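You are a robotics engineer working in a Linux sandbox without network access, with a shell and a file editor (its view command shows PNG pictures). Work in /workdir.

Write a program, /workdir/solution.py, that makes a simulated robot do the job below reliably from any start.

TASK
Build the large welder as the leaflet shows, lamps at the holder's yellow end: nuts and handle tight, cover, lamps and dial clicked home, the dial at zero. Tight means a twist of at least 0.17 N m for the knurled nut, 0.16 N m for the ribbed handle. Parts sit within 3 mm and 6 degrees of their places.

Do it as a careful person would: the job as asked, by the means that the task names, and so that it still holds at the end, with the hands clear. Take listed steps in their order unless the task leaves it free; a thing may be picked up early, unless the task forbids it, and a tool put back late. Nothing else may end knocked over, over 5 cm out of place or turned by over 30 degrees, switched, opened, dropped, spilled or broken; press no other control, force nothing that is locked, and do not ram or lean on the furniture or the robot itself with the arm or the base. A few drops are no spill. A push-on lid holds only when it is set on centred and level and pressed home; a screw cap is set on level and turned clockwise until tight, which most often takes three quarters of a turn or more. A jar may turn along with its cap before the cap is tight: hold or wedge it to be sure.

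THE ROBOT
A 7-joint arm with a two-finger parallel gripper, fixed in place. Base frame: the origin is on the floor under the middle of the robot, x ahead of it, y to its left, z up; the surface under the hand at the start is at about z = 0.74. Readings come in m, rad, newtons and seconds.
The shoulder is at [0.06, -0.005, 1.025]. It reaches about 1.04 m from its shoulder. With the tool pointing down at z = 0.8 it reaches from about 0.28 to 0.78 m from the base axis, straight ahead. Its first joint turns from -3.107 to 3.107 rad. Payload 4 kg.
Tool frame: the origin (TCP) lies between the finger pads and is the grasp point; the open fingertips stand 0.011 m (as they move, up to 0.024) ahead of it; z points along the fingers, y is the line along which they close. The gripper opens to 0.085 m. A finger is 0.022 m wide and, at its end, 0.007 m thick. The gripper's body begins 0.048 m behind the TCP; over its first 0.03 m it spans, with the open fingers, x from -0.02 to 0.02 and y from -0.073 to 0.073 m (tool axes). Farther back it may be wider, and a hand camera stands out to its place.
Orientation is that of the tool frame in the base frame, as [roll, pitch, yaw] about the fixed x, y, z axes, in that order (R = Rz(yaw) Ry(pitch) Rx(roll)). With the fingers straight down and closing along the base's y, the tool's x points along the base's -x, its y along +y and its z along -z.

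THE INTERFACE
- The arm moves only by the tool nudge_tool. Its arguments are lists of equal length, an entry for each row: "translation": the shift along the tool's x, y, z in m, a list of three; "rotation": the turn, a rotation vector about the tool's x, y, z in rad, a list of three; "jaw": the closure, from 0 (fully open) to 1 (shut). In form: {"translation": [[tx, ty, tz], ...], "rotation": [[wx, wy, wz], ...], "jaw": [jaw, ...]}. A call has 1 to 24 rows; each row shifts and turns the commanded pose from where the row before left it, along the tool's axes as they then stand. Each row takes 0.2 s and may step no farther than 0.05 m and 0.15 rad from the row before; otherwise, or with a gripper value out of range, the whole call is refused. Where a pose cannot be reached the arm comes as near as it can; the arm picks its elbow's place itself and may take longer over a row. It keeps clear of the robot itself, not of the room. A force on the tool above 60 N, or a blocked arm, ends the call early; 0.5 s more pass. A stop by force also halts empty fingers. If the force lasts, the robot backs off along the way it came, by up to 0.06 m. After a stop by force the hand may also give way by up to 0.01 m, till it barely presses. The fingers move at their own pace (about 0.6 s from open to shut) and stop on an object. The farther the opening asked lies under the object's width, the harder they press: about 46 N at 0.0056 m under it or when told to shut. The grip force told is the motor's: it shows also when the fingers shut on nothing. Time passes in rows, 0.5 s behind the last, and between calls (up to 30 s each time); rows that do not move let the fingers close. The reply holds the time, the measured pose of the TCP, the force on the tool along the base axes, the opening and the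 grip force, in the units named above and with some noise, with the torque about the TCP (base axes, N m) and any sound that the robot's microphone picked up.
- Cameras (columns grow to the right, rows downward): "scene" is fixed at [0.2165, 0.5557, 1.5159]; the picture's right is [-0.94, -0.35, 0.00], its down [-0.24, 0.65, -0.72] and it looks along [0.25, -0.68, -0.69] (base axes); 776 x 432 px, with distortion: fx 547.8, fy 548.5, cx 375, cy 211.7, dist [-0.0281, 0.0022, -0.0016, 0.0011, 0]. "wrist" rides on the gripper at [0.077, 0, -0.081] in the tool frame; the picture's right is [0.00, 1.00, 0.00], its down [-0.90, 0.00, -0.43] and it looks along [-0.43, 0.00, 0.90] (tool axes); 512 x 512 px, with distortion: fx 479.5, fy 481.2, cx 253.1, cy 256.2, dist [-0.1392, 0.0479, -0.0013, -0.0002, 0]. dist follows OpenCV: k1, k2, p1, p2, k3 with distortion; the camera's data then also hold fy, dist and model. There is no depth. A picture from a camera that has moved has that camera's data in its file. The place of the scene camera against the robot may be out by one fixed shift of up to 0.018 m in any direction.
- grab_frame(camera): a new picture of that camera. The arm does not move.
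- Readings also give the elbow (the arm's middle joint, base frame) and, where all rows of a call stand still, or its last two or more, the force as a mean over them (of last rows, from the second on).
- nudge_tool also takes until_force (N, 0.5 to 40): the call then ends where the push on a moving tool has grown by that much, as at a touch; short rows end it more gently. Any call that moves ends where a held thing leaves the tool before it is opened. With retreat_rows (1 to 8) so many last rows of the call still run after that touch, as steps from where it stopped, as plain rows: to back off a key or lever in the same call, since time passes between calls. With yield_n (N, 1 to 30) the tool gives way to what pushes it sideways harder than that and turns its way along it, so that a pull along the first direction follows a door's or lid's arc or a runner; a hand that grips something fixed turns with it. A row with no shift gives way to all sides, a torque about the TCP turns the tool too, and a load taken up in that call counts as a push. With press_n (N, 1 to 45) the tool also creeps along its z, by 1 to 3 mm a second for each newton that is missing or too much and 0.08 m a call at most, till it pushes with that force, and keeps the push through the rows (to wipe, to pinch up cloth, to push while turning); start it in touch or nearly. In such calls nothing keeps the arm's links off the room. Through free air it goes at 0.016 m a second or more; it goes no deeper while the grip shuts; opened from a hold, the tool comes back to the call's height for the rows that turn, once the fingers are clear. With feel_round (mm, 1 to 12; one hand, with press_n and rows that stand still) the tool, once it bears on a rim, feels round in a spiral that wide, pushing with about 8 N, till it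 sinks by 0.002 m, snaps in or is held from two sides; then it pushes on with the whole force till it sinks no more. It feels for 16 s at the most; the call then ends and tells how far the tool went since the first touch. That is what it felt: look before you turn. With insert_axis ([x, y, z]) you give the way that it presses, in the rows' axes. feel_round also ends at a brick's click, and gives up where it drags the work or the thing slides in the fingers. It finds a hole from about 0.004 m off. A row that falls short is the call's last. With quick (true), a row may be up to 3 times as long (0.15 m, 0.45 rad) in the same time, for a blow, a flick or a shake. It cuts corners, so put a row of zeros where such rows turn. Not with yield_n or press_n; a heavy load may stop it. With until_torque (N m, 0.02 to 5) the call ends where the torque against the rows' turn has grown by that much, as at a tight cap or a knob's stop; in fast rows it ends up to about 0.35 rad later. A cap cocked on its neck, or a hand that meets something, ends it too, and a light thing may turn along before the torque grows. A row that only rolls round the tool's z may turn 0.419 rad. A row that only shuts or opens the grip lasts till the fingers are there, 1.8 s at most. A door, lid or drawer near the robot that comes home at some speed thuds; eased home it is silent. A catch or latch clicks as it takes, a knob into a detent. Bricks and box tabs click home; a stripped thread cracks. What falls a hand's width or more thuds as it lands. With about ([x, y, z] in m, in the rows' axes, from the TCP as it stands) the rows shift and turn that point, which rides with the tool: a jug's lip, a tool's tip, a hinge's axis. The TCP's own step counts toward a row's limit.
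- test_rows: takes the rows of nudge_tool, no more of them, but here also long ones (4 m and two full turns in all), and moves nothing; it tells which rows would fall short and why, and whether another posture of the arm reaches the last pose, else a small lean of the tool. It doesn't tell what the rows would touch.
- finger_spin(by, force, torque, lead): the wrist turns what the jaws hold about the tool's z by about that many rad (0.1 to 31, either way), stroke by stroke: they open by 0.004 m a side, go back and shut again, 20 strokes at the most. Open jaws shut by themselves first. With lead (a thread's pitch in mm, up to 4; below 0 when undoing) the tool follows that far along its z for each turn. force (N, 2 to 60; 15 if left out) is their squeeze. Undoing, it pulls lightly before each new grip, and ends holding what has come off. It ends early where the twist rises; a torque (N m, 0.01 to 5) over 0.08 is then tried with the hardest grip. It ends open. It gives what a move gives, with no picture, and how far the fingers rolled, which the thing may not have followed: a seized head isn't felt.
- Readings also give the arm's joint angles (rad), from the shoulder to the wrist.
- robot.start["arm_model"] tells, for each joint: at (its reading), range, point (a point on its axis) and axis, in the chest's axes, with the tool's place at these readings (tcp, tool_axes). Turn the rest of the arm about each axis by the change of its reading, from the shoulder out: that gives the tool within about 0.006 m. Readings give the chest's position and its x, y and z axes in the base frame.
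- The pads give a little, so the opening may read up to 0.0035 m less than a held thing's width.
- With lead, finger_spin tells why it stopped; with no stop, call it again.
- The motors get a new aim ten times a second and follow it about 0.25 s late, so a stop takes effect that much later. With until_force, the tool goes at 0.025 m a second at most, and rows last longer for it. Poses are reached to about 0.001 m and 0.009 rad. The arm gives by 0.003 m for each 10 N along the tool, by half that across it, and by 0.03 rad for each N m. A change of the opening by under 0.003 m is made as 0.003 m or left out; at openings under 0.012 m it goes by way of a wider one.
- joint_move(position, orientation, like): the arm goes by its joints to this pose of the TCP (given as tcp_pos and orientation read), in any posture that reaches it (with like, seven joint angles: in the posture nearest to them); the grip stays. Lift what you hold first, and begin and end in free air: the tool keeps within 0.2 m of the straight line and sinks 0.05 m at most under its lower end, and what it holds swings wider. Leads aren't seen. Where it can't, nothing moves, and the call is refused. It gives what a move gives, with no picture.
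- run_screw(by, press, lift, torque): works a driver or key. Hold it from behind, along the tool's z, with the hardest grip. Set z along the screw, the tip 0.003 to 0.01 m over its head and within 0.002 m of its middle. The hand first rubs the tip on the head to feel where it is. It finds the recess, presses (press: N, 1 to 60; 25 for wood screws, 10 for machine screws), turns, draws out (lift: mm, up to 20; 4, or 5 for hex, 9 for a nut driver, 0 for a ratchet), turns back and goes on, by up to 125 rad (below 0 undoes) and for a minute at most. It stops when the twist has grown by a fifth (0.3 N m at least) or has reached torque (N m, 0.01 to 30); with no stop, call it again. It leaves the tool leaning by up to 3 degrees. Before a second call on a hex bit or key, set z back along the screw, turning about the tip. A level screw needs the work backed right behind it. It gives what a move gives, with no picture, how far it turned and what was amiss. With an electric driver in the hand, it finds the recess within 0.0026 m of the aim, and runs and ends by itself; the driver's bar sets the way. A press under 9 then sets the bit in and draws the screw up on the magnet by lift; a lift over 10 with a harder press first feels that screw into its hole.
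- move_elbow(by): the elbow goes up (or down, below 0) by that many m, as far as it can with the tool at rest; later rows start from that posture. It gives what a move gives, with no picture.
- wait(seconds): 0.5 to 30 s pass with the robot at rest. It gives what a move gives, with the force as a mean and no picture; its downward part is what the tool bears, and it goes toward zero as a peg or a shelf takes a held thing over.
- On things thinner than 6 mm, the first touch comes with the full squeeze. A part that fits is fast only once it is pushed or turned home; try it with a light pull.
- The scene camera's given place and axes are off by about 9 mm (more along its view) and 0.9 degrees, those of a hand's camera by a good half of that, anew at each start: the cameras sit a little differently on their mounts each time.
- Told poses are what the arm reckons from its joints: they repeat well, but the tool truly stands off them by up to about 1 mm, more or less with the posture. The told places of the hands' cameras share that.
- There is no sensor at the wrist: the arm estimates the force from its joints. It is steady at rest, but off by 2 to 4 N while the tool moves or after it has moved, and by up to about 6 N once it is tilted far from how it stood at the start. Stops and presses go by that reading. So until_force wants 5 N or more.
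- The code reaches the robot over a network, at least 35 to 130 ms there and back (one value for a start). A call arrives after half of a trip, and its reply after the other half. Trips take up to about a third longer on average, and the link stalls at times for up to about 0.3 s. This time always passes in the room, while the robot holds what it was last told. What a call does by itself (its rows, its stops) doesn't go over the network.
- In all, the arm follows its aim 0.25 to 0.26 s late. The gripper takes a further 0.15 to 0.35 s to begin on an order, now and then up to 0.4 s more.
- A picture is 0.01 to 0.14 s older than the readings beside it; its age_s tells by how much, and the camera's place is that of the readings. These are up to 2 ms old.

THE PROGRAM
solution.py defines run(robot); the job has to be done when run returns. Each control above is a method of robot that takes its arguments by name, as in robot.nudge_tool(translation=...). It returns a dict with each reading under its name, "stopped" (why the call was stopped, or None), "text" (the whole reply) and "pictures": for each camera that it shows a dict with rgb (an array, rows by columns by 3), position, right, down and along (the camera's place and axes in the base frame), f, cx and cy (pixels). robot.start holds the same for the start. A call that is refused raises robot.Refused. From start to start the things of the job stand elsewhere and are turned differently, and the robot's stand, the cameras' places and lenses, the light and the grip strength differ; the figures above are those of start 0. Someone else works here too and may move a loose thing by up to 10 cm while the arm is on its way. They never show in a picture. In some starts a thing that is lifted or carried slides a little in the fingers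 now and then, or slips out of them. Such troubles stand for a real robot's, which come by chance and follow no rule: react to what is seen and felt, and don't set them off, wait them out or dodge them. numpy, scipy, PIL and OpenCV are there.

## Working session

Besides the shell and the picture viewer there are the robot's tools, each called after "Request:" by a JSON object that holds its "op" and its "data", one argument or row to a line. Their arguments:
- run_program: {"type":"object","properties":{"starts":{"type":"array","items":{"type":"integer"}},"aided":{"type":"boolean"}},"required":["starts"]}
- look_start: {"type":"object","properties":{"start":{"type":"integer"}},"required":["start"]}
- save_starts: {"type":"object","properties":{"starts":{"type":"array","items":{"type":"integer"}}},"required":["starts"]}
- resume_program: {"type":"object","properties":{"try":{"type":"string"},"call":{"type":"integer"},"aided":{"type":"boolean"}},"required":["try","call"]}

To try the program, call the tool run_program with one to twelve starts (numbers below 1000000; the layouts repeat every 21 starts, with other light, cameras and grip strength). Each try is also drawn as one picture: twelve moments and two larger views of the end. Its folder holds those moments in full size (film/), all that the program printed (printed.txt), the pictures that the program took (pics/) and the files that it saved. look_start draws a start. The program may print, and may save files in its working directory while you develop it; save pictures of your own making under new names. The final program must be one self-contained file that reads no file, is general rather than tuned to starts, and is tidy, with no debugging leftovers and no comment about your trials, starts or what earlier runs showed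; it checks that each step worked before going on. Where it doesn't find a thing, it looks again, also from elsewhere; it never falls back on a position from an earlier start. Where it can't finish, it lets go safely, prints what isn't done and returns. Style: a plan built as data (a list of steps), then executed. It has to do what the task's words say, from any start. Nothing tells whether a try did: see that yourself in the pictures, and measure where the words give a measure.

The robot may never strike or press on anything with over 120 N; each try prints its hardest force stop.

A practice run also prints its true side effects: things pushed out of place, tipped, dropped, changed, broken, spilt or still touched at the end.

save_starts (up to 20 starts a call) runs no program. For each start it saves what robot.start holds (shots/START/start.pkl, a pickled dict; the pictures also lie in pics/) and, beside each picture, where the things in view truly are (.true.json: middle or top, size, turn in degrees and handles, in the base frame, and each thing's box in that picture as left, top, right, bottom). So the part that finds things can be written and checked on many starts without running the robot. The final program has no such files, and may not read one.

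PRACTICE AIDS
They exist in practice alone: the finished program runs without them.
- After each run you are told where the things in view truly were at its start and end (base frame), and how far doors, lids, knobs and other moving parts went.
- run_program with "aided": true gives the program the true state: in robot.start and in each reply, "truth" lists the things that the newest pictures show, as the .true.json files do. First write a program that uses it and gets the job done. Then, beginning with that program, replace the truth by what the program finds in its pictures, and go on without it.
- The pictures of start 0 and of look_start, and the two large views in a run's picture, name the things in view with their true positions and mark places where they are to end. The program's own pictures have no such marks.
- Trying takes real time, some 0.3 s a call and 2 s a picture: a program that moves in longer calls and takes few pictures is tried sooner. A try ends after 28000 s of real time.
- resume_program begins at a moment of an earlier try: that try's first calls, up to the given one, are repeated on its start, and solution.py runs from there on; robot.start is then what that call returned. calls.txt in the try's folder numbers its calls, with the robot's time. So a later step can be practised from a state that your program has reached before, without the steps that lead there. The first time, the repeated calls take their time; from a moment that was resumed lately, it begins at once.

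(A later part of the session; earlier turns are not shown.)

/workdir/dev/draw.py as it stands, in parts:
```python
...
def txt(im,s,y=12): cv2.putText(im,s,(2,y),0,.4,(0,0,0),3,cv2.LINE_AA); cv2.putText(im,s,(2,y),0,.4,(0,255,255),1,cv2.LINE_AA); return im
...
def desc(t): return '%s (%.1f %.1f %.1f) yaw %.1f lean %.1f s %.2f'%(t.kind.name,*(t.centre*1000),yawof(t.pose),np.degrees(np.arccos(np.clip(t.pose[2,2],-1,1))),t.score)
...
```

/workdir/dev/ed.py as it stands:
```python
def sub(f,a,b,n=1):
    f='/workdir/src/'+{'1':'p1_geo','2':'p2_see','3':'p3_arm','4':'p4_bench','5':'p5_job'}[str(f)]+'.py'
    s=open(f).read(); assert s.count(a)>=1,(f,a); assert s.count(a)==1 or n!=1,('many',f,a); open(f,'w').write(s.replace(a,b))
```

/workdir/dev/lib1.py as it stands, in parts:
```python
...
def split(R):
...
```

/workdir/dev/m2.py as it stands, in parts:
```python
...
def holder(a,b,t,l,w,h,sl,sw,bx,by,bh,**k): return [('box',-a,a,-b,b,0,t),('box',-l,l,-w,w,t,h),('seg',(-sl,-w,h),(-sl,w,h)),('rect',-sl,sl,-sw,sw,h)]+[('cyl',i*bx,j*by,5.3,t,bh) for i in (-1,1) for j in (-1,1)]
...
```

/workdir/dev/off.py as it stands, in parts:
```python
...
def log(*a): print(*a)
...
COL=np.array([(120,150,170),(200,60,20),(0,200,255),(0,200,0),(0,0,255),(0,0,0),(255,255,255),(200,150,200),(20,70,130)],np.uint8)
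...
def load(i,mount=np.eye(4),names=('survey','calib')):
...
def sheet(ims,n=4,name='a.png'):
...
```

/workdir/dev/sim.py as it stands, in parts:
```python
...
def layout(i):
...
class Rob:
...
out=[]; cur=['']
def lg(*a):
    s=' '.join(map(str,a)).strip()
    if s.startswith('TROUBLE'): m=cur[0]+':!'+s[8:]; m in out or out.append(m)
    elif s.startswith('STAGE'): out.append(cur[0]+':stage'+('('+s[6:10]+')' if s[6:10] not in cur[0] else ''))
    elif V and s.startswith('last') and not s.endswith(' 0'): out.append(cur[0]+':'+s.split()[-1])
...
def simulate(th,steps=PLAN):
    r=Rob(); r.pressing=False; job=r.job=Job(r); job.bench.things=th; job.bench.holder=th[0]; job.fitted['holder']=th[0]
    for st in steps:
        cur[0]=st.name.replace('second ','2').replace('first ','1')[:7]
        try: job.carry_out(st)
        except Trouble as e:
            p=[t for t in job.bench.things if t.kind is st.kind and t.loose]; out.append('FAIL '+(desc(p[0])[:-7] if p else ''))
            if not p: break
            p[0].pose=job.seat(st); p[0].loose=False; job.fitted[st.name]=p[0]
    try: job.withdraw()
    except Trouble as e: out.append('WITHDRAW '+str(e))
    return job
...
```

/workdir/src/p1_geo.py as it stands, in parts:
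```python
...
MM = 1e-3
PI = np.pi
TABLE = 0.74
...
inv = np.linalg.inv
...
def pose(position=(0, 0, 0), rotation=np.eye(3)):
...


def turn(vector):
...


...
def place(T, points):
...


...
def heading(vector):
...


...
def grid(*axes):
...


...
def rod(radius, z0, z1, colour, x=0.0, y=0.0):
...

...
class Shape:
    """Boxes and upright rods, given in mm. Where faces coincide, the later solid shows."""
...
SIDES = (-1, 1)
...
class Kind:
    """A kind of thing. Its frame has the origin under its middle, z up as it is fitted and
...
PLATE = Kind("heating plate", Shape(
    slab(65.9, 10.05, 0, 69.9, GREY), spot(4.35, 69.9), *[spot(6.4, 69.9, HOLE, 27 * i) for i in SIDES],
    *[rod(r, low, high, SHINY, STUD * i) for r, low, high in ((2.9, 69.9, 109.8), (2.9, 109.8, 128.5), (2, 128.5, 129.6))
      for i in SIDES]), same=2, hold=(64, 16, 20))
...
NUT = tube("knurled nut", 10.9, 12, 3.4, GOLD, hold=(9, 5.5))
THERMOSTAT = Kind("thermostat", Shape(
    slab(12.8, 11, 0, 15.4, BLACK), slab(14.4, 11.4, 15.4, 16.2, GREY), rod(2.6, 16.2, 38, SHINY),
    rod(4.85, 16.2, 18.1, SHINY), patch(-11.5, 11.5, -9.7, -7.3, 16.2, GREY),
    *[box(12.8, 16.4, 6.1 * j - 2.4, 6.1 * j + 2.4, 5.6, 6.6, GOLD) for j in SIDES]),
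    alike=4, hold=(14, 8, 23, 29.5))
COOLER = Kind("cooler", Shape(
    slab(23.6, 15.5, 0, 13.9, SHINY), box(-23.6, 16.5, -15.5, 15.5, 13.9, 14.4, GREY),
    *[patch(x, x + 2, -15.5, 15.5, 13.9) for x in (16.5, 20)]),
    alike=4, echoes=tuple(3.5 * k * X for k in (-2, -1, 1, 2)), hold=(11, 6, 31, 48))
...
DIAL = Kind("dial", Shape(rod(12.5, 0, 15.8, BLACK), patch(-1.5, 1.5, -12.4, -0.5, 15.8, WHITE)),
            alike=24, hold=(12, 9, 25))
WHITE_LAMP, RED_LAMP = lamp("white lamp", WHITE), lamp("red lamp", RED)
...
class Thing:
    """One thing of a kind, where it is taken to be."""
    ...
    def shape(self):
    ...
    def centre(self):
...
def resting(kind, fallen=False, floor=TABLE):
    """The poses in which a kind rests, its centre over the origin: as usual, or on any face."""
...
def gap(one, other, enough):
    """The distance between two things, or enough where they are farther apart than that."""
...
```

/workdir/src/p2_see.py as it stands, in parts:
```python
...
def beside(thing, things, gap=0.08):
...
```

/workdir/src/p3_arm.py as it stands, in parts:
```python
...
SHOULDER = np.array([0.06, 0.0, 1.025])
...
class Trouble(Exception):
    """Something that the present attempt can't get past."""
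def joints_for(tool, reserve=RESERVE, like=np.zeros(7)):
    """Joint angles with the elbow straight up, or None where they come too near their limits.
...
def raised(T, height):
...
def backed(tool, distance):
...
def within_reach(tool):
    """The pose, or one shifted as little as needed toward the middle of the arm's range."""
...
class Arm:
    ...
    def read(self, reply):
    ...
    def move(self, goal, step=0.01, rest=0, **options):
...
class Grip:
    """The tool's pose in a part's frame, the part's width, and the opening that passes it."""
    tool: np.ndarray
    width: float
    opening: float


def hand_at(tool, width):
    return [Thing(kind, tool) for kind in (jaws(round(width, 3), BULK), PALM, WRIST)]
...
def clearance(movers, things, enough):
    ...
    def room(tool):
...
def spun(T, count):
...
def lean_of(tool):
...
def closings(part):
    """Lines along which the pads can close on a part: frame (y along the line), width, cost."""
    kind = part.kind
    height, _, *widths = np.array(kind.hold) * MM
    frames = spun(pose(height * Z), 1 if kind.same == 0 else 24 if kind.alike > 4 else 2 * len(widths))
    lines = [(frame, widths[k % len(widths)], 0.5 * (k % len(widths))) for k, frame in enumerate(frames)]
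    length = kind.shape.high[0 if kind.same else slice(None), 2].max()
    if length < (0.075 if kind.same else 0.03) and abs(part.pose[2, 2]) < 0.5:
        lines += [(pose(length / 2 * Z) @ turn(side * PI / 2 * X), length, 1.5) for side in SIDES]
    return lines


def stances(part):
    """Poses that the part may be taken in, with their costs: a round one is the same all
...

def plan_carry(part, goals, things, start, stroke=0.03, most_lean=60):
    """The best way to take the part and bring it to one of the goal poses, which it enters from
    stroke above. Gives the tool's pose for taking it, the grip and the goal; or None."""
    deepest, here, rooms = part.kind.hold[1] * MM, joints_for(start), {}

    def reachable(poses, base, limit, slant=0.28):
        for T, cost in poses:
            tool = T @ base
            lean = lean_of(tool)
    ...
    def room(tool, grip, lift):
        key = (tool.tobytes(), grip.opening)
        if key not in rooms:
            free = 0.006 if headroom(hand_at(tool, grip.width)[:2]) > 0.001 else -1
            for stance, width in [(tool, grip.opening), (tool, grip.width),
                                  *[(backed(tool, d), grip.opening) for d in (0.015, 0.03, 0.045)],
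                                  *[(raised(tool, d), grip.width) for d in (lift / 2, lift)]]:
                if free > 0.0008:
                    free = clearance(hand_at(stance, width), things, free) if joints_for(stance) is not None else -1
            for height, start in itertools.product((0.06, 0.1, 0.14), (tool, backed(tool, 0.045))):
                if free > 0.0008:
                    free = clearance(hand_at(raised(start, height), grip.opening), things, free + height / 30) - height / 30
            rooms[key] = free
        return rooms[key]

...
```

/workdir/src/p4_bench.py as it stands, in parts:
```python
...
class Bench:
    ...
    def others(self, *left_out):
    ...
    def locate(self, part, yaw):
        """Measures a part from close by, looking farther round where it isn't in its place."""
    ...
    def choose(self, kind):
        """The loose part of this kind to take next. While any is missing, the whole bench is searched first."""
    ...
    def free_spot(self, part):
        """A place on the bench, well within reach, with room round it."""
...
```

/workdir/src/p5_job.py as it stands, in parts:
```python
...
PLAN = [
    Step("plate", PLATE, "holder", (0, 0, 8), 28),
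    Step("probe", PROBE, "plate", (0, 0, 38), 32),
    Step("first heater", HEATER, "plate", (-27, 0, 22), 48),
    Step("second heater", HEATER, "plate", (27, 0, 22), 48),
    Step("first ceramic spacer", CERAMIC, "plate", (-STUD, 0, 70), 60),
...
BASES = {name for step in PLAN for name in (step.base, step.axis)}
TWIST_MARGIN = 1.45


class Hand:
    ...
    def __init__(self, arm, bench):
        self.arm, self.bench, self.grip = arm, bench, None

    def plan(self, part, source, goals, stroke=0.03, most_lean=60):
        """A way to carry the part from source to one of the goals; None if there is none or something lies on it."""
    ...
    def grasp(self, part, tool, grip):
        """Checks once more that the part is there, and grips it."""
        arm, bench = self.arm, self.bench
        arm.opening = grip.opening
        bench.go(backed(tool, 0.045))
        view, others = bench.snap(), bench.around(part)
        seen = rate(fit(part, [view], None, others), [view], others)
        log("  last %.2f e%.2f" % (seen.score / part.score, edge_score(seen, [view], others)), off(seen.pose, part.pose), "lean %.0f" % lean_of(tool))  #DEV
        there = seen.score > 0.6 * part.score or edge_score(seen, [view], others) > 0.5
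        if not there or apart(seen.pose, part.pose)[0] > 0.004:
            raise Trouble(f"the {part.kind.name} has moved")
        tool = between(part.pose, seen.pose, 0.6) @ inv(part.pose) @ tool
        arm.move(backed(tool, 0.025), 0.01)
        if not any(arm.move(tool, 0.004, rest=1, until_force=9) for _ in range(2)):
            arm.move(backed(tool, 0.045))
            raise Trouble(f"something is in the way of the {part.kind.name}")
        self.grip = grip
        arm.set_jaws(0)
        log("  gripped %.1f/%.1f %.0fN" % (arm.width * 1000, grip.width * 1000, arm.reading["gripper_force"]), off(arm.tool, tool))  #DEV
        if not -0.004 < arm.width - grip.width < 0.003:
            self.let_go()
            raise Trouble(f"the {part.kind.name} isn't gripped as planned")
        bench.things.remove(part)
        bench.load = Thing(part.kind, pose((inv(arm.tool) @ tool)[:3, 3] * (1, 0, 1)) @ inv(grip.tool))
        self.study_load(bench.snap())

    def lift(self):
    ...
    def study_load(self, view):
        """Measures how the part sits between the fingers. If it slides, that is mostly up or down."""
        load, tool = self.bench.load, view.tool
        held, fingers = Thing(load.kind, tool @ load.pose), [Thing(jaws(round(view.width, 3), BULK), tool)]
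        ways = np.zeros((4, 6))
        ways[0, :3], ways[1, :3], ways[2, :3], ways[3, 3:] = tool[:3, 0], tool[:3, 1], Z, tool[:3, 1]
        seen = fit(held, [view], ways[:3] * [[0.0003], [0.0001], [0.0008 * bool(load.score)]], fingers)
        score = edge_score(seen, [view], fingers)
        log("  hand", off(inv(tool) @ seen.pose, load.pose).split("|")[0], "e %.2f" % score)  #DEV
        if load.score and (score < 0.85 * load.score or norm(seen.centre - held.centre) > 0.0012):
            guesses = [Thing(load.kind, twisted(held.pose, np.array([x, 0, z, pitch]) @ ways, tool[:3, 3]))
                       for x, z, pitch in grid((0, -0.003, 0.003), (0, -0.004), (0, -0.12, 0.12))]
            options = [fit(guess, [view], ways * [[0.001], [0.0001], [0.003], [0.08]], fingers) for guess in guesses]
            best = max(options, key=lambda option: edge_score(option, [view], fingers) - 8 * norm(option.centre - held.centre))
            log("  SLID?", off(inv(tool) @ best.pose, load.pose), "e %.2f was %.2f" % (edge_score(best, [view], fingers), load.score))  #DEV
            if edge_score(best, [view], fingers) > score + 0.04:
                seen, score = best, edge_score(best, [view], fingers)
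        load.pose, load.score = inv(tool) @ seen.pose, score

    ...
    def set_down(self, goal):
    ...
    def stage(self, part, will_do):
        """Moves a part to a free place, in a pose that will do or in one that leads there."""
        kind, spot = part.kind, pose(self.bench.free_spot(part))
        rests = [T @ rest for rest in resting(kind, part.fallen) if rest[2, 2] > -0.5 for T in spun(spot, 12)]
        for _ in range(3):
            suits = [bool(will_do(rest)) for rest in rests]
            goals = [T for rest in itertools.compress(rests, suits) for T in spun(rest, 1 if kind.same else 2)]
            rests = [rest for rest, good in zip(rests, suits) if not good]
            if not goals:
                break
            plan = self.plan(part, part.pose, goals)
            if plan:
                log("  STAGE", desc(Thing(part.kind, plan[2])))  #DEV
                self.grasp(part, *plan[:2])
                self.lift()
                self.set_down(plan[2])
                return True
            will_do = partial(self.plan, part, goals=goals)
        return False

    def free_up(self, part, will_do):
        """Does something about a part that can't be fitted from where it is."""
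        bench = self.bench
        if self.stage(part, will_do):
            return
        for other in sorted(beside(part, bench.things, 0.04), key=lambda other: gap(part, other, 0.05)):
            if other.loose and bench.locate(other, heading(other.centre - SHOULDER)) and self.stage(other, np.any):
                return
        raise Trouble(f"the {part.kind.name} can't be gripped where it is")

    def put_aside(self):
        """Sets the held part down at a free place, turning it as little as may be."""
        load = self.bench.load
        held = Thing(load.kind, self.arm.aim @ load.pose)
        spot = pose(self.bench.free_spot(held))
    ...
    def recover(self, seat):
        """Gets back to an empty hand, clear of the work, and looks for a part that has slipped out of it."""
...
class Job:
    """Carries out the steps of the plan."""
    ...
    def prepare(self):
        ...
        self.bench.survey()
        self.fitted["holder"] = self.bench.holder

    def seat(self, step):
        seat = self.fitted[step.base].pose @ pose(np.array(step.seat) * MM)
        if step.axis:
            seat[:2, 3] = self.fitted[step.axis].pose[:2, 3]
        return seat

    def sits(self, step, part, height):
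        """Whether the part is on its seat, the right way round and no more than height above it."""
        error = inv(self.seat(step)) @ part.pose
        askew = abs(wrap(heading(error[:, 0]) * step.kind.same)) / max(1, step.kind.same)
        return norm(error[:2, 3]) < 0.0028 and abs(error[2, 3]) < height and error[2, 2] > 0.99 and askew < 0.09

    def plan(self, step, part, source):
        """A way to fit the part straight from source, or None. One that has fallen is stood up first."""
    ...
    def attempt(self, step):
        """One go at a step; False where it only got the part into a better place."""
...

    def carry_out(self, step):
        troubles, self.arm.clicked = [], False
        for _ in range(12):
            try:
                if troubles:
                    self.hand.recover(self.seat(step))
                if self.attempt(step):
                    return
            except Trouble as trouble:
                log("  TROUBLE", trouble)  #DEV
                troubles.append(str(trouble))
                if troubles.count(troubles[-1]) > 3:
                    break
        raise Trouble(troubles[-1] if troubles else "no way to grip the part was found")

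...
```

```bash
cd /workdir/dev && export OMP_NUM_THREADS=1 OPENBLAS_NUM_THREADS=1 && cat > t40.py <<'E'
# why a part can't be staged: t40.py layout step-name
from sim import *
def built(i,upto):
    th=layout(i); r=Rob(); r.pressing=False; job=r.job=Job(r); job.bench.things=th; job.bench.holder=th[0]; job.fitted['holder']=th[0]
    for st in PLAN:
        if st.name==upto: return job,st
        p=[t for t in th if t.kind is st.kind and t.loose][0]; p.pose=job.seat(st); p.loose=False; job.fitted[st.name]=p
def top(job,name,part=None):
    im=np.full((500,600,3),200,np.uint8); P=lambda p:(int(300-(p[1]-job.bench.holder.centre[1])*480),int(500-(p[0]-.1)*480))
    for t in sorted(job.bench.things,key=lambda t:t.centre[2]):
        for lo,hi,c in zip(t.shape.low,t.shape.high,t.shape.colour):
            cv2.fillConvexPoly(im,cv2.convexHull(np.array([P(p) for p in place(t.pose,grid(*zip(lo,hi)))],np.int32)),tuple(int(x) for x in COL[min(c,8)]))
    if part is not None: cv2.circle(im,P(part.centre),16,(255,0,255),1); cv2.circle(im,P(job.bench.free_spot(part)),8,(255,0,0),1)
    return txt(im,name)
if __name__=='__main__':
  ims=[]
  for a in sys.argv[1:]:
    i,name=a.split(':'); job,st=built(int(i),name); b=job.bench; part=b.choose(st.kind); ims.append(top(job,a,part))
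    print(a,desc(part),[(o.kind.name,round(gap(part,o,.1)*1000)) for o in beside(part,b.things,.06)],'holder',b.holder.centre)
    spot=pose(b.free_spot(part)); rests=[T@rest for rest in resting(part.kind) if rest[2,2]>-.5 for T in spun(spot,12)]
    goals=[T for r in rests for T in spun(r,1 if part.kind.same else 2)]
    print(' any staging',bool(job.hand.plan(part,part.pose,goals)),'will do',''.join('01'[bool(job.plan(st,part,r))] for r in rests))
    for o in beside(part,b.things,.12):
        if plan_carry(part,goals,b.others(part,o),job.arm.aim): print('   without',o.kind.name)
  sheet(ims,2)
E
cat s1.txt s2.txt | tail -n +7 | grep "^9\|^0\|^19" | cut -c1-300; timeout 550 python3 t40.py "5:red lamp" "15:red lamp" "18:white lamp" "0:thermostat"
```

```text
5:red lamp red lamp (710.5 -7.6 747.5) yaw -129.9 lean 90.0 s 0.70 [('rack', 5), ('leaflet', 56), ("leaflet's stand", 58)] holder [ 0.55 -0.19  0.76]
 any staging False will do 000100000010111111111111
   without rack
15:red lamp red lamp (578.3 131.7 752.0) yaw 180.0 lean 180.0 s 0.70 [] holder [ 0.55 -0.14  0.76]
 any staging False will do 000100000000111111111111
18:white lamp white lamp (692.0 26.1 747.5) yaw -32.4 lean 90.0 s 0.70 [('rack', 2), ('red lamp', 65)] holder [ 0.6  -0.14  0.76]
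 any staging False will do 000100000000111111111111
   without rack
0:thermostat thermostat (527.7 -45.7 759.0) yaw 87.9 lean 0.0 s 0.70 [('holder', 27), ('heat shield', 69), ('heating plate', 51), ('cartridge heater', 57), ('temperature probe', 71)] holder [ 0.6  -0.09  0.76]
 any staging True will do 111111111111
   without holder
   without mounting flange
   without heat shield
   without heating plate
   without cartridge heater
   without cartridge heater
   without temperature probe
   without knurled nut
   without short spacer
   without short spacer
   without ceramic spacer
   without ceramic spacer
```

View /workdir/view/a.png

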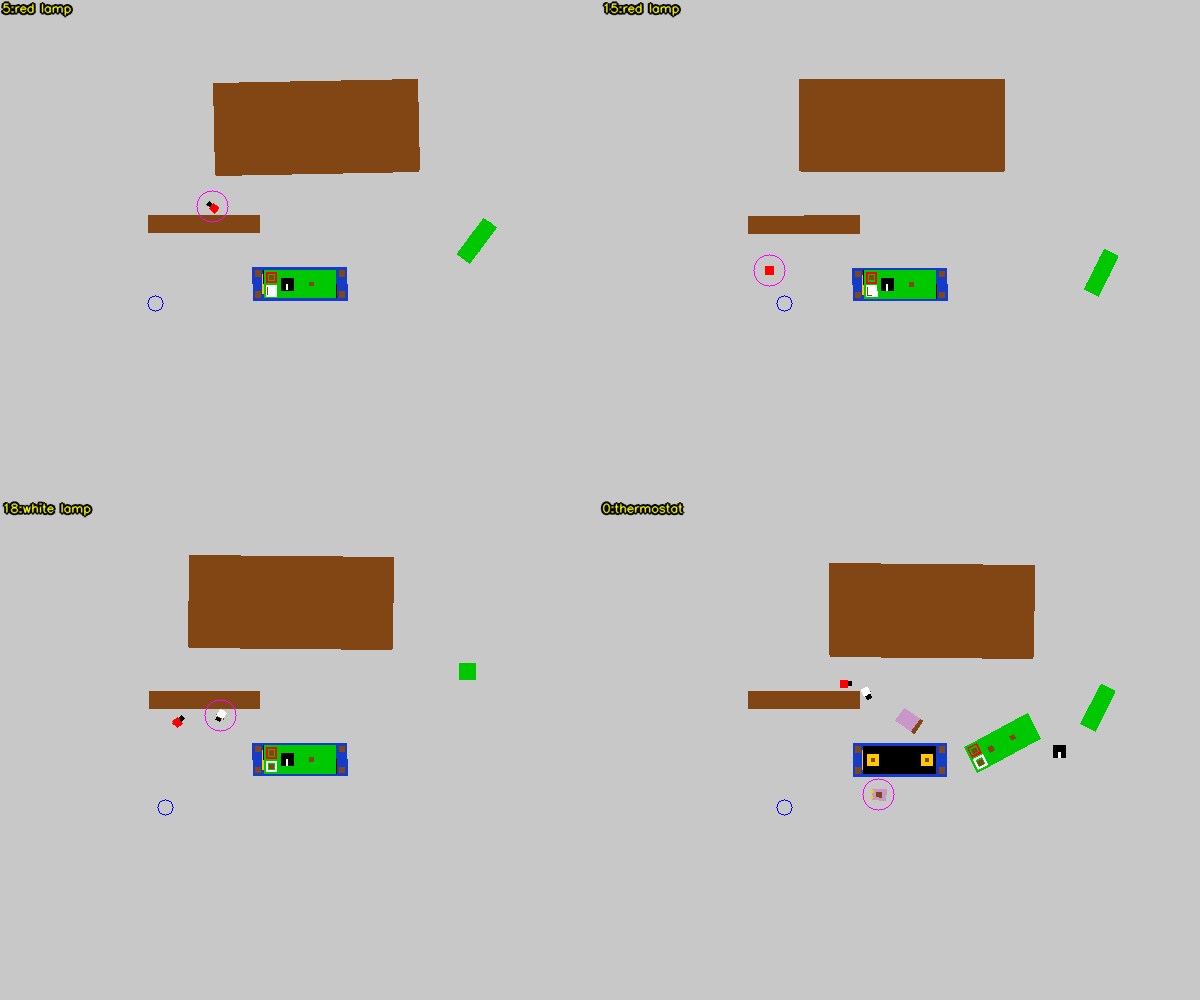

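```bash
cd /workdir/dev && export OMP_NUM_THREADS=1 OPENBLAS_NUM_THREADS=1 && cat s1.txt s2.txt | grep "^9\|^0\|^19" | cut -c1-300; python3 - <<'E'
from ed import sub
sub(3,'''    height, _, *widths = np.array(kind.hold) * MM
''','''    height, _, *widths = np.array(kind.hold) * MM
    height = max(height - 0.007, 0.002) if part.pose[2, 2] < -0.5 else height
''')
sub(3,'''    """The tool's pose in a part's frame, the part's width, and the opening that passes it."""
    tool: np.ndarray
    width: float
    opening: float
''','''    """The tool's pose in a part's frame, the part's width, and the opening that passes it.
    A rough grip closes askew, so that the part turns in it."""
    tool: np.ndarray
    width: float
    opening: float
    rough: bool = False
''')
sub(3,'''def plan_carry(''','''def lump(part):
    """The upright cylinder that encloses the part as it lies."""
    points = place(part.pose, part.shape.wires) / MM
    (x, y), radius = cv2.minEnclosingCircle(np.float32(points[:, :2]))
    low, height = points[:, 2].min(), np.ptp(points[:, 2])
    middle = np.median(points[:, 2]) - low
    kind = Kind("lump", Shape(rod(radius, 0, height, BLACK)), same=0, hold=(middle, 6, 2 * radius))
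    return Thing(kind, pose(np.array([x, y, low]) * MM))


def plan_carry(''')
sub(5,'''        if not -0.004 < arm.width - grip.width < 0.003:
''','''        if grip.rough and arm.width > 0.006:
            grip.width = arm.width
        if not -0.004 < arm.width - grip.width < 0.003:
''')
sub(5,'''        if load.score and (score < 0.85''','''        if load.score and not self.grip.rough and (score < 0.85''')
sub(5,'''            plan = self.plan(part, part.pose, goals)
            if plan:
                log("  STAGE", desc(Thing(part.kind, plan[2])))  #DEV
                self.grasp(part, *plan[:2])
                self.lift()
                self.set_down(plan[2])
                return True
            will_do = partial(self.plan, part, goals=goals)
        return False
''','''            plan = self.plan(part, part.pose, goals)
            if plan:
                self.shift(part, *plan)
                return True
            will_do = partial(self.plan, part, goals=goals)
        return False

    def stage_roughly(self, part):
        """Moves a part to a free place as it lies, closing on it from whatever side has room."""
        body = lump(part)
        goals = spun(pose(self.bench.free_spot(part) + TABLE * Z), 12)
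        plan = body.kind.hold[2] < 75 and plan_carry(body, goals, self.bench.others(part), self.arm.aim)
        if plan:
            tool, grip, goal = plan
            rough = Grip(inv(part.pose) @ tool, grip.width, grip.opening, True)
            self.shift(part, tool, rough, goal @ grip.tool @ inv(rough.tool))
        return bool(plan)

    def shift(self, part, tool, grip, goal):
        log("  STAGE", desc(Thing(part.kind, goal)), "ROUGH" * grip.rough)  #DEV
        self.grasp(part, tool, grip)
        self.lift()
        self.set_down(goal)
''')
sub(5,'''        for other in sorted(beside(part, bench.things, 0.04), key=lambda other: gap(part, other, 0.05)):
            if other.loose and bench.locate(other, heading(other.centre - SHOULDER)) and self.stage(other, np.any):
                return
        raise Trouble(f"the {part.kind.name} can't be gripped where it is")
''','''        for other in sorted(beside(part, bench.things, 0.04), key=lambda other: gap(part, other, 0.05)):
            if other.loose and bench.locate(other, heading(other.centre - SHOULDER)) and self.stage(other, np.any):
                return
        if not self.stage_roughly(part):
            raise Trouble(f"the {part.kind.name} can't be gripped where it is")
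''')
s=open('sim.py').read()
s=s.replace("out.append(cur[0]+':stage'+","out.append(cur[0]+':stage'+'R'*('ROUGH' in s)+")
open('sim.py','w').write(s)
E
pkill -f sim.py; (timeout 1500 python3 sim.py -v 5 15 > s1.txt 2>&1 & timeout 1500 python3 sim.py -v 18 0 > s2.txt 2>&1 ; wait) ; cat s1.txt s2.txt | cut -c1-400
```

```text
9 128s 2792 2heater:15; thermos:stage; thermos:15; cooler:!the cooler can't be gripped where it is; FAIL cooler (657.3 -201.7 747.2) yaw -94.6 lean 0.0; dial:15; white l:stage; white l:60; red lam:stage; red lam:60; handle:stage; handle:15; handle:stage; handle:30
19 78s 2687 2cerami:15; 2short :15; cooler:15; dial:33; white l:stage; white l:60; red lam:stage; red lam:60; handle:stage; handle:45
5 119s 2671 2short :15; flange:45; dial:15; white l:stage; white l:15; white l:60; red lam:stageR; red lam:stage; red lam:60; handle:stage; handle:45
15 114s 2795 1cerami:15; dial:15; white l:stage; white l:60; red lam:stage; red lam:45; red lam:stage; red lam:60; handle:stage; handle:15; handle:stage; handle:30
18 69s 2583 probe:15; 1cerami:30; 2cerami:15; 1short :15; 2short :15; thermos:15; cover:30; dial:15; white l:stageR; white l:stage; white l:60; red lam:60; handle:stage; handle:30
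0 144s 2920 1heater:15; 2nut:stage(knur); 2nut:15; thermos:stage; thermos:!there is no clear way for the hand; thermos:stage; thermos:stage; thermos:stage; FAIL thermostat (527.7 -45.7 759.0) yaw 87.9 lean 0.0; cooler:30; cooler:!there is no clear way for the hand; white l:stage; white l:60; red lam:stage; red lam:60; handle:stage; handle:30; handle:stage; handle:30
```

```bash
cd /workdir/dev && export OMP_NUM_THREADS=1 OPENBLAS_NUM_THREADS=1 && cat > t41.py <<'E'
from t40 import *
import traceback
for i in range(20):
    th=layout(i); H=th[0]
    print(i,[(t.kind.name[:7],round(gap(t,H,.1)*1000),'%+.0f'%((t.centre-H.centre)[0]*1000)) for t in th if t.loose and gap(t,H,.1)<.055 and t.kind not in(PLATE,)],end=' | ')
print()
job,st=built(0,'thermostat'); b=job.bench; part=b.choose(st.kind)
_r=O.route
def r(start,posture,goal,width,things,load=None):
    x=_r(start,posture,goal,width,things,load)
    if x is None:
        print('no route; load',bool(load),'from',start[:3,3],joints_for(start,0,posture),'to',goal[:3,3],lean_of(goal),joints_for(goal,0),[l.name for l in traceback.extract_stack()[-6:-1]])
        for h in (0,.02,.04,.06,.1,.15,.2):
            for T in (start,goal): print('  %.2f'%h,joints_for(raised(T,h),0) is not None,'%.1f'%(1000*clearance(hand_at(raised(T,h),width),things,.05)),end='')
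            print()
    return x
O.route=r
try: job.attempt(st); job.attempt(st)
except Trouble as e: print(e)
E
timeout 550 python3 t41.py
```

```text
0 [('mountin', 47, '-160'), ('heat sh', 38, '-20'), ('cover', 36, '+36'), ('cooler', 21, '+82'), ('thermos', 27, '-72'), ('short s', 54, '-96')] | 1 [('mountin', 52, '-80'), ('heat sh', 42, '-149'), ('cover', 31, '+72'), ('cartrid', 54, '+94'), ('cartrid', 50, '-89'), ('red lam', 53, '+94'), ('short s', 49, '+91'), ('tempera', 0, '-30')] | 2 [('mountin', 53, '-130'), ('heat sh', 29, '-76'), ('cover', 23, '+69'), ('ceramic', 23, '+66')] | 3 [('mountin', 32, '-85'), ('cooler', 30, '-90'), ('cartrid', 46, '-85'), ('ceramic', 35, '-30'), ('white l', 27, '+74')] | 4 [('cover', 33, '+85'), ('cartrid', 0, '+30'), ('ceramic', 29, '+24')] | 5 [('cooler', 53, '-113'), ('cartrid', 40, '+79'), ('tempera', 0, '-31')] | 6 [('cooler', 20, '-69'), ('tempera', 32, '-70'), ('cartrid', 31, '+70'), ('short s', 31, '+73'), ('ceramic', 38, '+7')] | 7 [('cover', 43, '+11'), ('ceramic', 32, '+75'), ('red lam', 46, '+85')] | 8 [('cover', 17, '+52'), ('cartrid', 31, '-71'), ('cartrid', 40, '-9'), ('tempera', 0, '+31')] | 9 [('heat sh', 24, '-125'), ('cover', 50, '+12'), ('cooler', 6, '+57'), ('thermos', 23, '+71'), ('short s', 38, '+58')] | 10 [('heat sh', 34, '-82'), ('cover', 34, '+80'), ('cartrid', 47, '+86')] | 11 [('cartrid', 15, '+54'), ('thermos', 55, '-104'), ('red lam', 35, '+76')] | 12 [('cover', 40, '+11'), ('tempera', 49, '+86'), ('short s', 25, '-68')] | 13 [('cover', 9, '+70'), ('short s', 52, '+95'), ('ceramic', 53, '-89')] | 14 [('mountin', 48, '-103'), ('cover', 53, '+114'), ('thermos', 42, '-91'), ('white l', 37, '+82')] | 15 [('heat sh', 5, '-110'), ('cover', 25, '+99'), ('cooler', 52, '+114'), ('thermos', 54, '-106'), ('tempera',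 24, '+15')] | 16 [('heat sh', 34, '-138'), ('cover', 42, '+42'), ('cartrid', 27, '+67'), ('tempera', 21, '+59'), ('ceramic', 25, '-11')] | 17 [('white l', 44, '+90'), ('ceramic', 45, '-78')] | 18 [('mountin', 55, '-166'), ('heat sh', 26, '-126'), ('cover', 13, '+66'), ('thermos', 54, '-104'), ('cartrid', -3, '-25')] | 19 [('cover', 43, '-40'), ('cartrid', 41, '+80'), ('short s', 51, '-93')] | 
no route; load False from [ 0.63 -0.    0.95] [0.05 0.92 0.   0.75 0.09 1.72 0.36] to [ 0.51 -0.05  0.81] 20.729577951308226 [-0.12  0.53  0.    2.2  -0.52  0.06 -2.54] ['free_up', 'stage', 'shift', 'grasp', 'go']
  0.00 True 50.0  0.00 True 39.2
  0.02 True 50.0  0.02 True 50.0
  0.04 True 50.0  0.04 False 50.0
  0.06 True 50.0  0.06 False 49.0
  0.10 False 50.0  0.10 False 50.0
  0.15 False 50.0  0.15 False 50.0
  0.20 False 50.0  0.20 False 50.0
there is no clear way for the hand
```

```bash
cd /workdir/dev && export OMP_NUM_THREADS=1 OPENBLAS_NUM_THREADS=1 && cat > t42.py <<'E'
from t40 import *
job,st=built(0,'thermostat'); b=job.bench; part=b.choose(st.kind)
_r=O.route
def r(start,posture,goal,width,things,load=None):
    x=_r(start,posture,goal,width,things,load)
    if x is None:
        top=max(start[2,3],goal[2,3]); print(goal)
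        for rise in (0,.03,.06,.1,.15,.2,.26):
            S=[within_reach(raised(T,top+rise-T[2,3])) for T in (start,goal)]
            print(rise,[(s[:3,3],joints_for(s,0),round(1000*clearance(hand_at(s,width),things,.05))) for s in S])
    return x
O.route=r
try: job.attempt(st)
except Trouble as e: print(e)
E
timeout 550 python3 t42.py | cut -c1-260
```

```text
[[-0.93  0.04  0.35  0.51]
 [ 0.03  1.   -0.01 -0.05]
 [-0.35  0.   -0.94  0.81]
 [ 0.    0.    0.    1.  ]]
0 [(array([ 0.63, -0.  ,  0.95]), array([0.05, 0.92, 0.  , 0.75, 0.09, 1.72, 0.36]), 50), (array([ 0.51, -0.05,  0.95]), None, 50)]
0.03 [(array([ 0.63, -0.  ,  0.98]), array([0.05, 0.91, 0.  , 0.66, 0.09, 1.8 , 0.37]), 50), (array([ 0.51, -0.05,  0.98]), None, 50)]
0.06 [(array([ 0.63, -0.  ,  1.01]), array([0.05, 0.92, 0.  , 0.55, 0.09, 1.91, 0.38]), 50), (array([ 0.51, -0.05,  1.01]), None, 50)]
0.1 [(array([ 0.6 , -0.  ,  1.05]), array([0.05, 0.81, 0.  , 0.64, 0.09, 1.92, 0.37]), 50), (array([ 0.51, -0.05,  1.05]), None, 50)]
0.15 [(array([ 0.56, -0.  ,  1.1 ]), array([0.05, 0.67, 0.  , 0.75, 0.09, 1.96, 0.37]), 50), (array([ 0.51, -0.05,  1.1 ]), None, 50)]
0.2 [(array([ 0.47, -0.  ,  1.15]), array([0.06, 0.42, 0.  , 1.02, 0.09, 1.94, 0.36]), 50), (array([ 0.51, -0.05,  1.15]), None, 50)]
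0.26 [(array([ 0.63, -0.  ,  1.21]), None, 50), (array([ 0.51, -0.05,  1.21]), None, 50)]
there is no clear way for the hand
```

```bash
cd /workdir/dev && export OMP_NUM_THREADS=1 OPENBLAS_NUM_THREADS=1 && python3 - <<'E'
from ed import sub
sub(3,'''            rooms[key] = free
''','''            way_out = free > 0.0008 and joints_for(within_reach(raised(backed(tool, 0.045), 0.1)), 0) is not None
            rooms[key] = free if way_out else -1
''')
sub(5,'''        self.fitted["holder"] = self.bench.holder

''','''        self.fitted["holder"] = self.bench.holder
        self.persist(self.make_room, self.bench.holder.pose)

    def make_room(self):
        """Moves a part away from the holder's side, where the growing work would bar the hand
        from it; True when there is none left to move."""
        bench, self.arm.opening = self.bench, 0.07
        for part in bench.others():
            if part.kind in LATE_AND_SMALL and gap(part, bench.holder, 0.05) < 0.033:
                if bench.locate(part, heading(part.centre - SHOULDER)) and self.hand.stage(part, np.any):
                    return False
        return True

''')
sub(5,"TWIST_MARGIN = 1.45\n","LATE_AND_SMALL = NUT, THERMOSTAT, COOLER, DIAL, WHITE_LAMP, RED_LAMP\nTWIST_MARGIN = 1.45\n")
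sub(5,'''    def carry_out(self, step):
        troubles, self.arm.clicked = [], False
        for _ in range(12):
            try:
                if troubles:
                    self.hand.recover(self.seat(step))
                if self.attempt(step):
                    return
''','''    def carry_out(self, step):
        self.arm.clicked = False
        self.persist(partial(self.attempt, step), self.seat(step))

    def persist(self, attempt, seat):
        """Repeats an attempt till it tells that it is done, getting over troubles on the way."""
        troubles = []
        for _ in range(12):
            try:
                if troubles:
                    self.hand.recover(seat)
                if attempt():
                    return
''')
s=open('sim.py').read()
s=s.replace("    for st in steps:\n","    cur[0]='room'; job.persist(job.make_room,np.eye(4))\n    for st in steps:\n")
open('sim.py','w').write(s)
E
(timeout 1500 python3 sim.py -v 0 3 6 1 2 4 5 7 8 10 > s1.txt 2>&1 & timeout 1500 python3 sim.py -v 9 11 12 13 14 15 16 17 18 19 > s2.txt 2>&1 &) ; sleep 400; cat s1.txt s2.txt | cut -c1-400
```

```text
0 77s 2878 room:stage(cool); room:stage(ther); 1heater:15; 2nut:stage(knur); 2nut:15; white l:stage; white l:60; red lam:stage; red lam:60; handle:stage; handle:30; handle:stage; handle:30
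3 77s 2835 room:stage(cool); room:stage(whit); 2nut:stage(knur); 2nut:15; thermos:15; dial:30; white l:stage; white l:60; red lam:stage; red lam:60; handle:stage; handle:45
6 76s 2694 room:stage(cool); dial:15; white l:stage; white l:60; red lam:stage; red lam:60; handle:stage; handle:33
1 82s 2601 1short :15; 2short :stage(red ); 1nut:stage(knur); 1nut:15; cooler:30; dial:45; red lam:stage; red lam:60; handle:stage; handle:45
2 56s 2627 2short :30; 1nut:stage(knur); 1nut:15; cooler:30; dial:39; white l:stage; white l:60; handle:stage; handle:30
9 78s 2898 room:stage(cool); room:stage(ther); 2heater:15; dial:15; white l:stage; white l:60; red lam:stage; red lam:60; handle:stage; handle:15; handle:stage; handle:30
11 80s 2650 1nut:stage(knur); 1nut:15; thermos:15; dial:15; white l:stage; white l:15; white l:60; red lam:stage; red lam:60; handle:stage; handle:33
12 88s 2823 2cerami:15; 1nut:stage(knur); 1nut:15; dial:60; white l:stage; white l:60; red lam:stage; red lam:60; handle:stage; handle:33; handle:stage; handle:30
13 72s 2643 thermos:15; white l:stage; white l:15; white l:60; red lam:stage; red lam:60; handle:stage; handle:stage; handle:30
14 71s 2739 1heater:15; 1nut:stage(knur); 1nut:15; thermos:15; dial:15; white l:stage; white l:15; white l:60; red lam:stage; red lam:60; handle:stage; handle:45
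```

```bash
cd /workdir/dev && export OMP_NUM_THREADS=1 OPENBLAS_NUM_THREADS=1 && cat > t43.py <<'E'
# fallen parts in the planning-only job
from t40 import *
import sim
rng=np.random.default_rng(int(sys.argv[1]))
for name in sys.argv[2:]:
    k=[s for s in PLAN if s.name==name][0].kind
    for n,rest in enumerate(resting(k,True)):
        if not Thing(k,rest).fallen: continue
        i=int(rng.integers(20)); job,st=built(i,name); b=job.bench; part=b.choose(k); c=part.centre*(1,1,0)
        for _ in range(200):
            part.pose=pose(c+rng.normal(size=3)*(.03,.03,0))@turn(rng.uniform(0,6.3)*Z)@rest
            if clearance([part],b.others(part),.01)>.002: break
        b.latest=part; sim.out.clear(); sim.cur[0]=''; t0=time.time(); d=desc(part)
        try: job.carry_out(st); r='ok'
        except Trouble as e: r='FAIL'
        print(r,i,d[:-7],'up',rest[2,:3].round(),'%.0fs'%(time.time()-t0),' '.join(x.replace('stage','S') for x in sim.out),flush=True)
E
sleep 330; cat s1.txt s2.txt | cut -c1-400 | grep -c . ; grep -h "FAIL\|!\|UNREACH\|WITH" s1.txt s2.txt | cut -c1-400
```

```text
18
```

```bash
cd /workdir/dev && export OMP_NUM_THREADS=1 OPENBLAS_NUM_THREADS=1 && while pgrep -f "sim.py -v" >/dev/null; do sleep 5; done; grep -c . s1.txt s2.txt; grep -h "FAIL\|!\|UNREACH\|WITH" s1.txt s2.txt | cut -c1-400; (timeout 1500 python3 t43.py 1 probe "first heater" "first ceramic spacer" "first short spacer" "first nut" thermostat cooler dial > f1.txt 2>&1 & timeout 1500 python3 t43.py 2 plate "heat shield" flange cover > f2.txt 2>&1 &) ; sleep 420; cat f1.txt f2.txt | cut -c1-250
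```

```text
s1.txt:10
s2.txt:10
ok 9 temperature probe (547.4 173.7 746.0) yaw 112.6 lean 90.0 up [-1.  0.  0.] 4s :S(temp)
ok 10 temperature probe (461.8 146.8 765.1) yaw 18.4 lean 180.0 up [-0.  0. -1.] 17s :S(temp) :S(temp)
ok 1 cartridge heater (461.6 -158.1 748.2) yaw -75.4 lean 90.0 up [-1.  0.  0.] 45s :S(cart) :S(cart)
ok 0 cartridge heater (778.7 134.1 773.1) yaw -34.5 lean 180.0 up [-0.  0. -1.] 74s :S(cart) :S(cart)
ok 18 ceramic spacer (871.9 283.9 749.0) yaw 175.1 lean 90.0 up [-1.  0.  0.] 15s :S(cera)
ok 4 short spacer (525.7 -105.7 748.7) yaw -164.6 lean 90.0 up [-1.  0.  0.] 10s :S(shor) :S(shor)
ok 18 knurled nut (593.9 -379.9 750.9) yaw -134.9 lean 90.0 up [-1.  0.  0.] 2s :S(knur)
ok 5 thermostat (511.8 -299.2 755.4) yaw 14.3 lean 90.0 up [-1.  0.  0.] 20s :S(ther) :S(ther)
ok 14 thermostat (409.0 -118.2 751.4) yaw -52.2 lean 90.0 up [-0.  1.  0.] 30s :S(ther) :S(ther)
ok 10 thermostat (404.1 -167.4 755.4) yaw -176.1 lean 90.0 up [1. 0. 0.] 29s :S(ther) :S(ther)
ok 13 thermostat (645.6 -501.7 751.4) yaw -113.4 lean 90.0 up [ 0. -1.  0.] 18s :SR(ther) :S(ther)
ok 10 thermostat (434.2 -189.8 759.0) yaw -110.9 lean 180.0 up [-0.  0. -1.] 29s :S(ther) :S(ther)
ok 9 cooler (680.1 -251.1 763.6) yaw 174.1 lean 90.0 up [-1.  0.  0.] 49s :S(cool) :S(cool)
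ok 1 cooler (639.5 -593.9 755.5) yaw 8.8 lean 90.0 up [-0.  1.  0.] 57s :S(cool) :S(cool)
FAIL 16 heating plate (518.7 -4.5 805.9) yaw -143.4 lean 90.0 up [-1.  0.  0.] 30s :S(shor) :S(shor) :S(cera) :S(shor) :S(shor) :S(cera) :S(shor) :S(shor) :S(cera) :S(shor) :S(shor) :S(cera)
FAIL 5 heating plate (544.8 -7.2 750.0) yaw 99.3 lean 90.0 up [-0.  1.  0.] 10s :S(heat) :S(cool) :!the heating plate can't be gripped where it is
FAIL 4 heating plate (592.7 10.4 804.8) yaw 61.6 lean 180.0 up [-0.  0. -1.] 46s :S(shor) :S(cera) :S(cera) :S(cera) :S(cera) :S(cera) :S(cera) :S(cera) :S(cera) :S(cera) :S(cera) :S(cera)
ok 13 heat shield (422.6 -77.3 809.9) yaw -113.4 lean 90.0 up [-1.  0.  0.] 1s :S(heat)
ok 7 heat shield (394.3 209.6 763.9) yaw -38.3 lean 90.0 up [-0.  1.  0.] 8s :S(heat) :S(heat) :S(heat)
ok 7 heat shield (433.4 154.1 747.4) yaw -10.0 lean 180.0 up [-0.  0. -1.] 4s :S(heat) :S(heat)
FAIL 11 mounting flange (387.0 -444.0 815.0) yaw -40.7 lean 90.0 up [-1.  0.  0.] 39s :S(moun) :!there is no clear way for the hand :S(moun) :S(moun) :S(moun)
FAIL 13 mounting flange (523.6 -525.5 768.9) yaw 146.7 lean 90.0 up [-0.  1.  0.] 79s :S(ther) :!the mounting flange can't be gripped where it is
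ok 11 mounting flange (464.9 -432.7 815.0) yaw -37.9 lean 90.0 up [1. 0. 0.] 12s :S(moun) :!there is no clear way for the hand :S(moun)
FAIL 10 mounting flange (444.8 -315.9 768.9) yaw -110.0 lean 90.0 up [ 0. -1.  0.] 81s :S(knur) :S(cove) :!the mounting flange can't be gripped where it is
ok 12 mounting flange (416.4 -137.1 747.4) yaw -166.1 lean 180.0 up [-0.  0. -1.] 18s :S(moun) :S(moun)
ok 6 cover (641.9 -430.4 814.8) yaw -58.5 lean 90.0 up [-1.  0.  0.] 7s :S(cove) :S(cove)
ok 8 cover (631.9 -328.9 768.9) yaw 147.0 lean 90.0 up [-0.  1.  0.] 15s :S(cove) :!there is no clear way for the hand :S(cove)
ok 7 cover (538.3 -440.5 814.8) yaw -142.0 lean 90.0 up [1. 0. 0.] 1s :S(cove)
FAIL 3 cover (689.6 -330.9 768.9) yaw 162.6 lean 90.0 up [ 0. -1.  0.] 11s :S(cove) :S(cove) :!there is no clear way for the hand :S(cove) :S(cove) :S(cove)
FAIL 2 cover (596.5 -275.2 759.7) yaw 158.3 lean 180.0 up [-0.  0. -1.] 28s :!the cover can't be gripped where it is
```

```bash
cd /workdir/dev && export OMP_NUM_THREADS=1 OPENBLAS_NUM_THREADS=1 && cat f1.txt | tail -n +15 | cut -c1-200; pkill -f t43.py; python3 - <<'E'
from ed import sub
sub(3,'''        lines += [(pose(length / 2 * Z) @ turn(side * PI / 2 * X), length, 1.5) for side in SIDES]
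''','''        lines += [(pose(length / 2 * Z) @ turn(side * PI / 2 * X), length, 1.5) for side in SIDES]
    if kind.shape.radius > 0.06 and abs(part.pose[2, 0]) > 0.5:
        upper = pose((0.045 * np.sign(part.pose[2, 0]), 0, min(height, 0.045)))
        lines += [(frame, widths[0], 3) for frame in spun(upper, 2)]
''')
sub(5,'''            if other.loose and bench.locate(other, heading(other.centre - SHOULDER)) and self.stage(other, np.any):
                return
''','''            movable = other.loose and other not in self.cleared
            if movable and bench.locate(other, heading(other.centre - SHOULDER)) and self.stage(other, np.any):
                self.cleared.append(bench.latest)
                return
''')
sub(5,"self.arm, self.bench, self.grip = arm, bench, None","self.arm, self.bench, self.grip, self.cleared = arm, bench, None, []")
sub(5,"        self.arm.clicked = False\n","        self.arm.clicked, self.hand.cleared = False, []\n")
s=open('t43.py').read()
s=s.replace("for name in sys.argv[2:]:","""_r=O.route
def route_(start,posture,goal,width,things,load=None):
    x=_r(start,posture,goal,width,things,load)
    if x is None:
        print('   no route; load',bool(load),start[:3,3],joints_for(start,0,posture),'to',goal[:3,3],joints_for(goal,0),[l.name for l in traceback.extract_stack()[-4:-2]])
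        top=max(start[2,3],goal[2,3])
        for rise in (0,.06,.15,.26):
            S=[within_reach(raised(T,top+rise-T[2,3])) for T in (start,goal)]
            print('    ',rise,[(s[:3,3],joints_for(s,0),round(1000*clearance(hand_at(s,width),things,.05))) for s in S])
    return x
import traceback
if 'DBG' in os.environ: O.route=route_
for name in sys.argv[2:]:
    name,*only=name.split(':')""").replace("if not Thing(k,rest).fallen: continue","if not Thing(k,rest).fallen or only and str(n) not in only[0]: continue")
open('t43.py','w').write(s)
E
(DBG=1 timeout 280 python3 t43.py 3 plate:12 plate:12 plate:2 > f1.txt 2>&1 & DBG=1 timeout 280 python3 t43.py 2 flange:135 cover:245 > f2.txt 2>&1; wait) ; cat f1.txt f2.txt | cut -c1-250 | awk '!s[$0]++' | head -50
```

```text
ok 9 cooler (680.5 -195.9 763.6) yaw -59.9 lean 90.0 up [1. 0. 0.] 49s :S(cool) :S(cool)
ok 13 cooler (429.7 -216.3 755.5) yaw 135.4 lean 90.0 up [ 0. -1.  0.] 3s :S(cool)
ok 16 heating plate (457.7 20.5 805.9) yaw 34.0 lean 90.0 up [-1.  0.  0.] 1s :S(heat)
ok 1 heating plate (504.3 -47.1 750.0) yaw -94.8 lean 90.0 up [-0.  1.  0.] 6s :S(heat) :S(heat) :S(heat)
ok 0 heating plate (629.6 84.2 805.9) yaw -125.9 lean 90.0 up [-1.  0.  0.] 1s :S(heat)
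ok 2 heating plate (617.2 165.6 750.0) yaw -43.1 lean 90.0 up [-0.  1.  0.] 4s :S(heat) :S(heat)
ok 11 heating plate (578.5 3.6 750.0) yaw 87.5 lean 90.0 up [-0.  1.  0.] 6s :S(heat) :S(heat) :S(heat)
ok 16 mounting flange (419.6 -460.7 815.0) yaw -143.4 lean 90.0 up [-1.  0.  0.] 1s :S(moun)
ok 5 mounting flange (648.8 -683.5 815.0) yaw 99.3 lean 90.0 up [1. 0. 0.] 1s :S(moun)
ok 4 mounting flange (407.7 -389.0 747.4) yaw 61.6 lean 180.0 up [-0.  0. -1.] 15s :S(moun) :S(moun)
ok 13 cover (624.1 -249.3 768.9) yaw -175.5 lean 90.0 up [-0.  1.  0.] 4s :S(cove) :S(cove)
   no route; load False [ 0.43 -0.39  0.95] [-0.81  0.72  0.    1.12  0.    1.46 -0.  ] to [ 0.38 -0.33  0.86] [-0.68  0.42  0.    2.27  1.78  0.19  1.03] ['shift', 'grasp']
     0 [(array([ 0.43, -0.39,  0.95]), array([-0.81,  0.72,  0.  ,  1.12,  0.  ,  1.46, -0.  ]), 50), (array([ 0.38, -0.33,  0.95]), array([-0.68,  0.2 ,  0.  ,  2.14,  0.54,  0.36,  2.31]), 48)]
     0.06 [(array([ 0.43, -0.39,  1.01]), array([-0.81,  0.69,  0.  ,  0.98,  0.  ,  1.63, -0.  ]), 50), (array([ 0.38, -0.33,  1.01]), array([-0.68,  0.1 ,  0.  ,  2.02,  0.35,  0.56,  2.52]), 50)]
     0.15 [(array([ 0.43, -0.39,  1.1 ]), array([-0.81,  0.71,  0.  ,  0.66,  0.  ,  1.93, -0.  ]), 50), (array([ 0.38, -0.33,  1.1 ]), array([-0.68,  0.01,  0.  ,  1.81,  0.24,  0.85,  2.66]), 50)]
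     0.26 [(array([ 0.25, -0.2 ,  1.21]), array([-0.81,  0.05,  0.  ,  1.29,  0.  ,  1.96, -0.  ]), 50), (array([ 0.38, -0.33,  1.21]), array([-0.68, -0.01,  0.  ,  1.47,  0.19,  1.19,  2.75]), 50)]
     0.15 [(array([ 0.43, -0.39,  1.1 ]), array([-0.81,  0.71,  0.  ,  0.66,  0.  ,  1.93,  0.  ]), 50), (array([ 0.38, -0.33,  1.1 ]), array([-0.68,  0.01,  0.  ,  1.81,  0.24,  0.85,  2.66]), 50)]
     0.26 [(array([ 0.25, -0.2 ,  1.21]), array([-0.81,  0.05,  0.  ,  1.29,  0.  ,  1.96,  0.  ]), 50), (array([ 0.38, -0.33,  1.21]), array([-0.68, -0.01,  0.  ,  1.47,  0.19,  1.19,  2.75]), 50)]
FAIL 13 cover (632.6 -252.9 768.9) yaw 170.0 lean 90.0 up [ 0. -1.  0.] 8s :S(cove) :S(cove) :!there is no clear way for the hand :S(cove) :S(cove) :S(cove)
ok 17 cover (673.3 -395.1 759.7) yaw -107.1 lean 180.0 up [-0.  0. -1.] 6s :S(cove) :S(cove)
```

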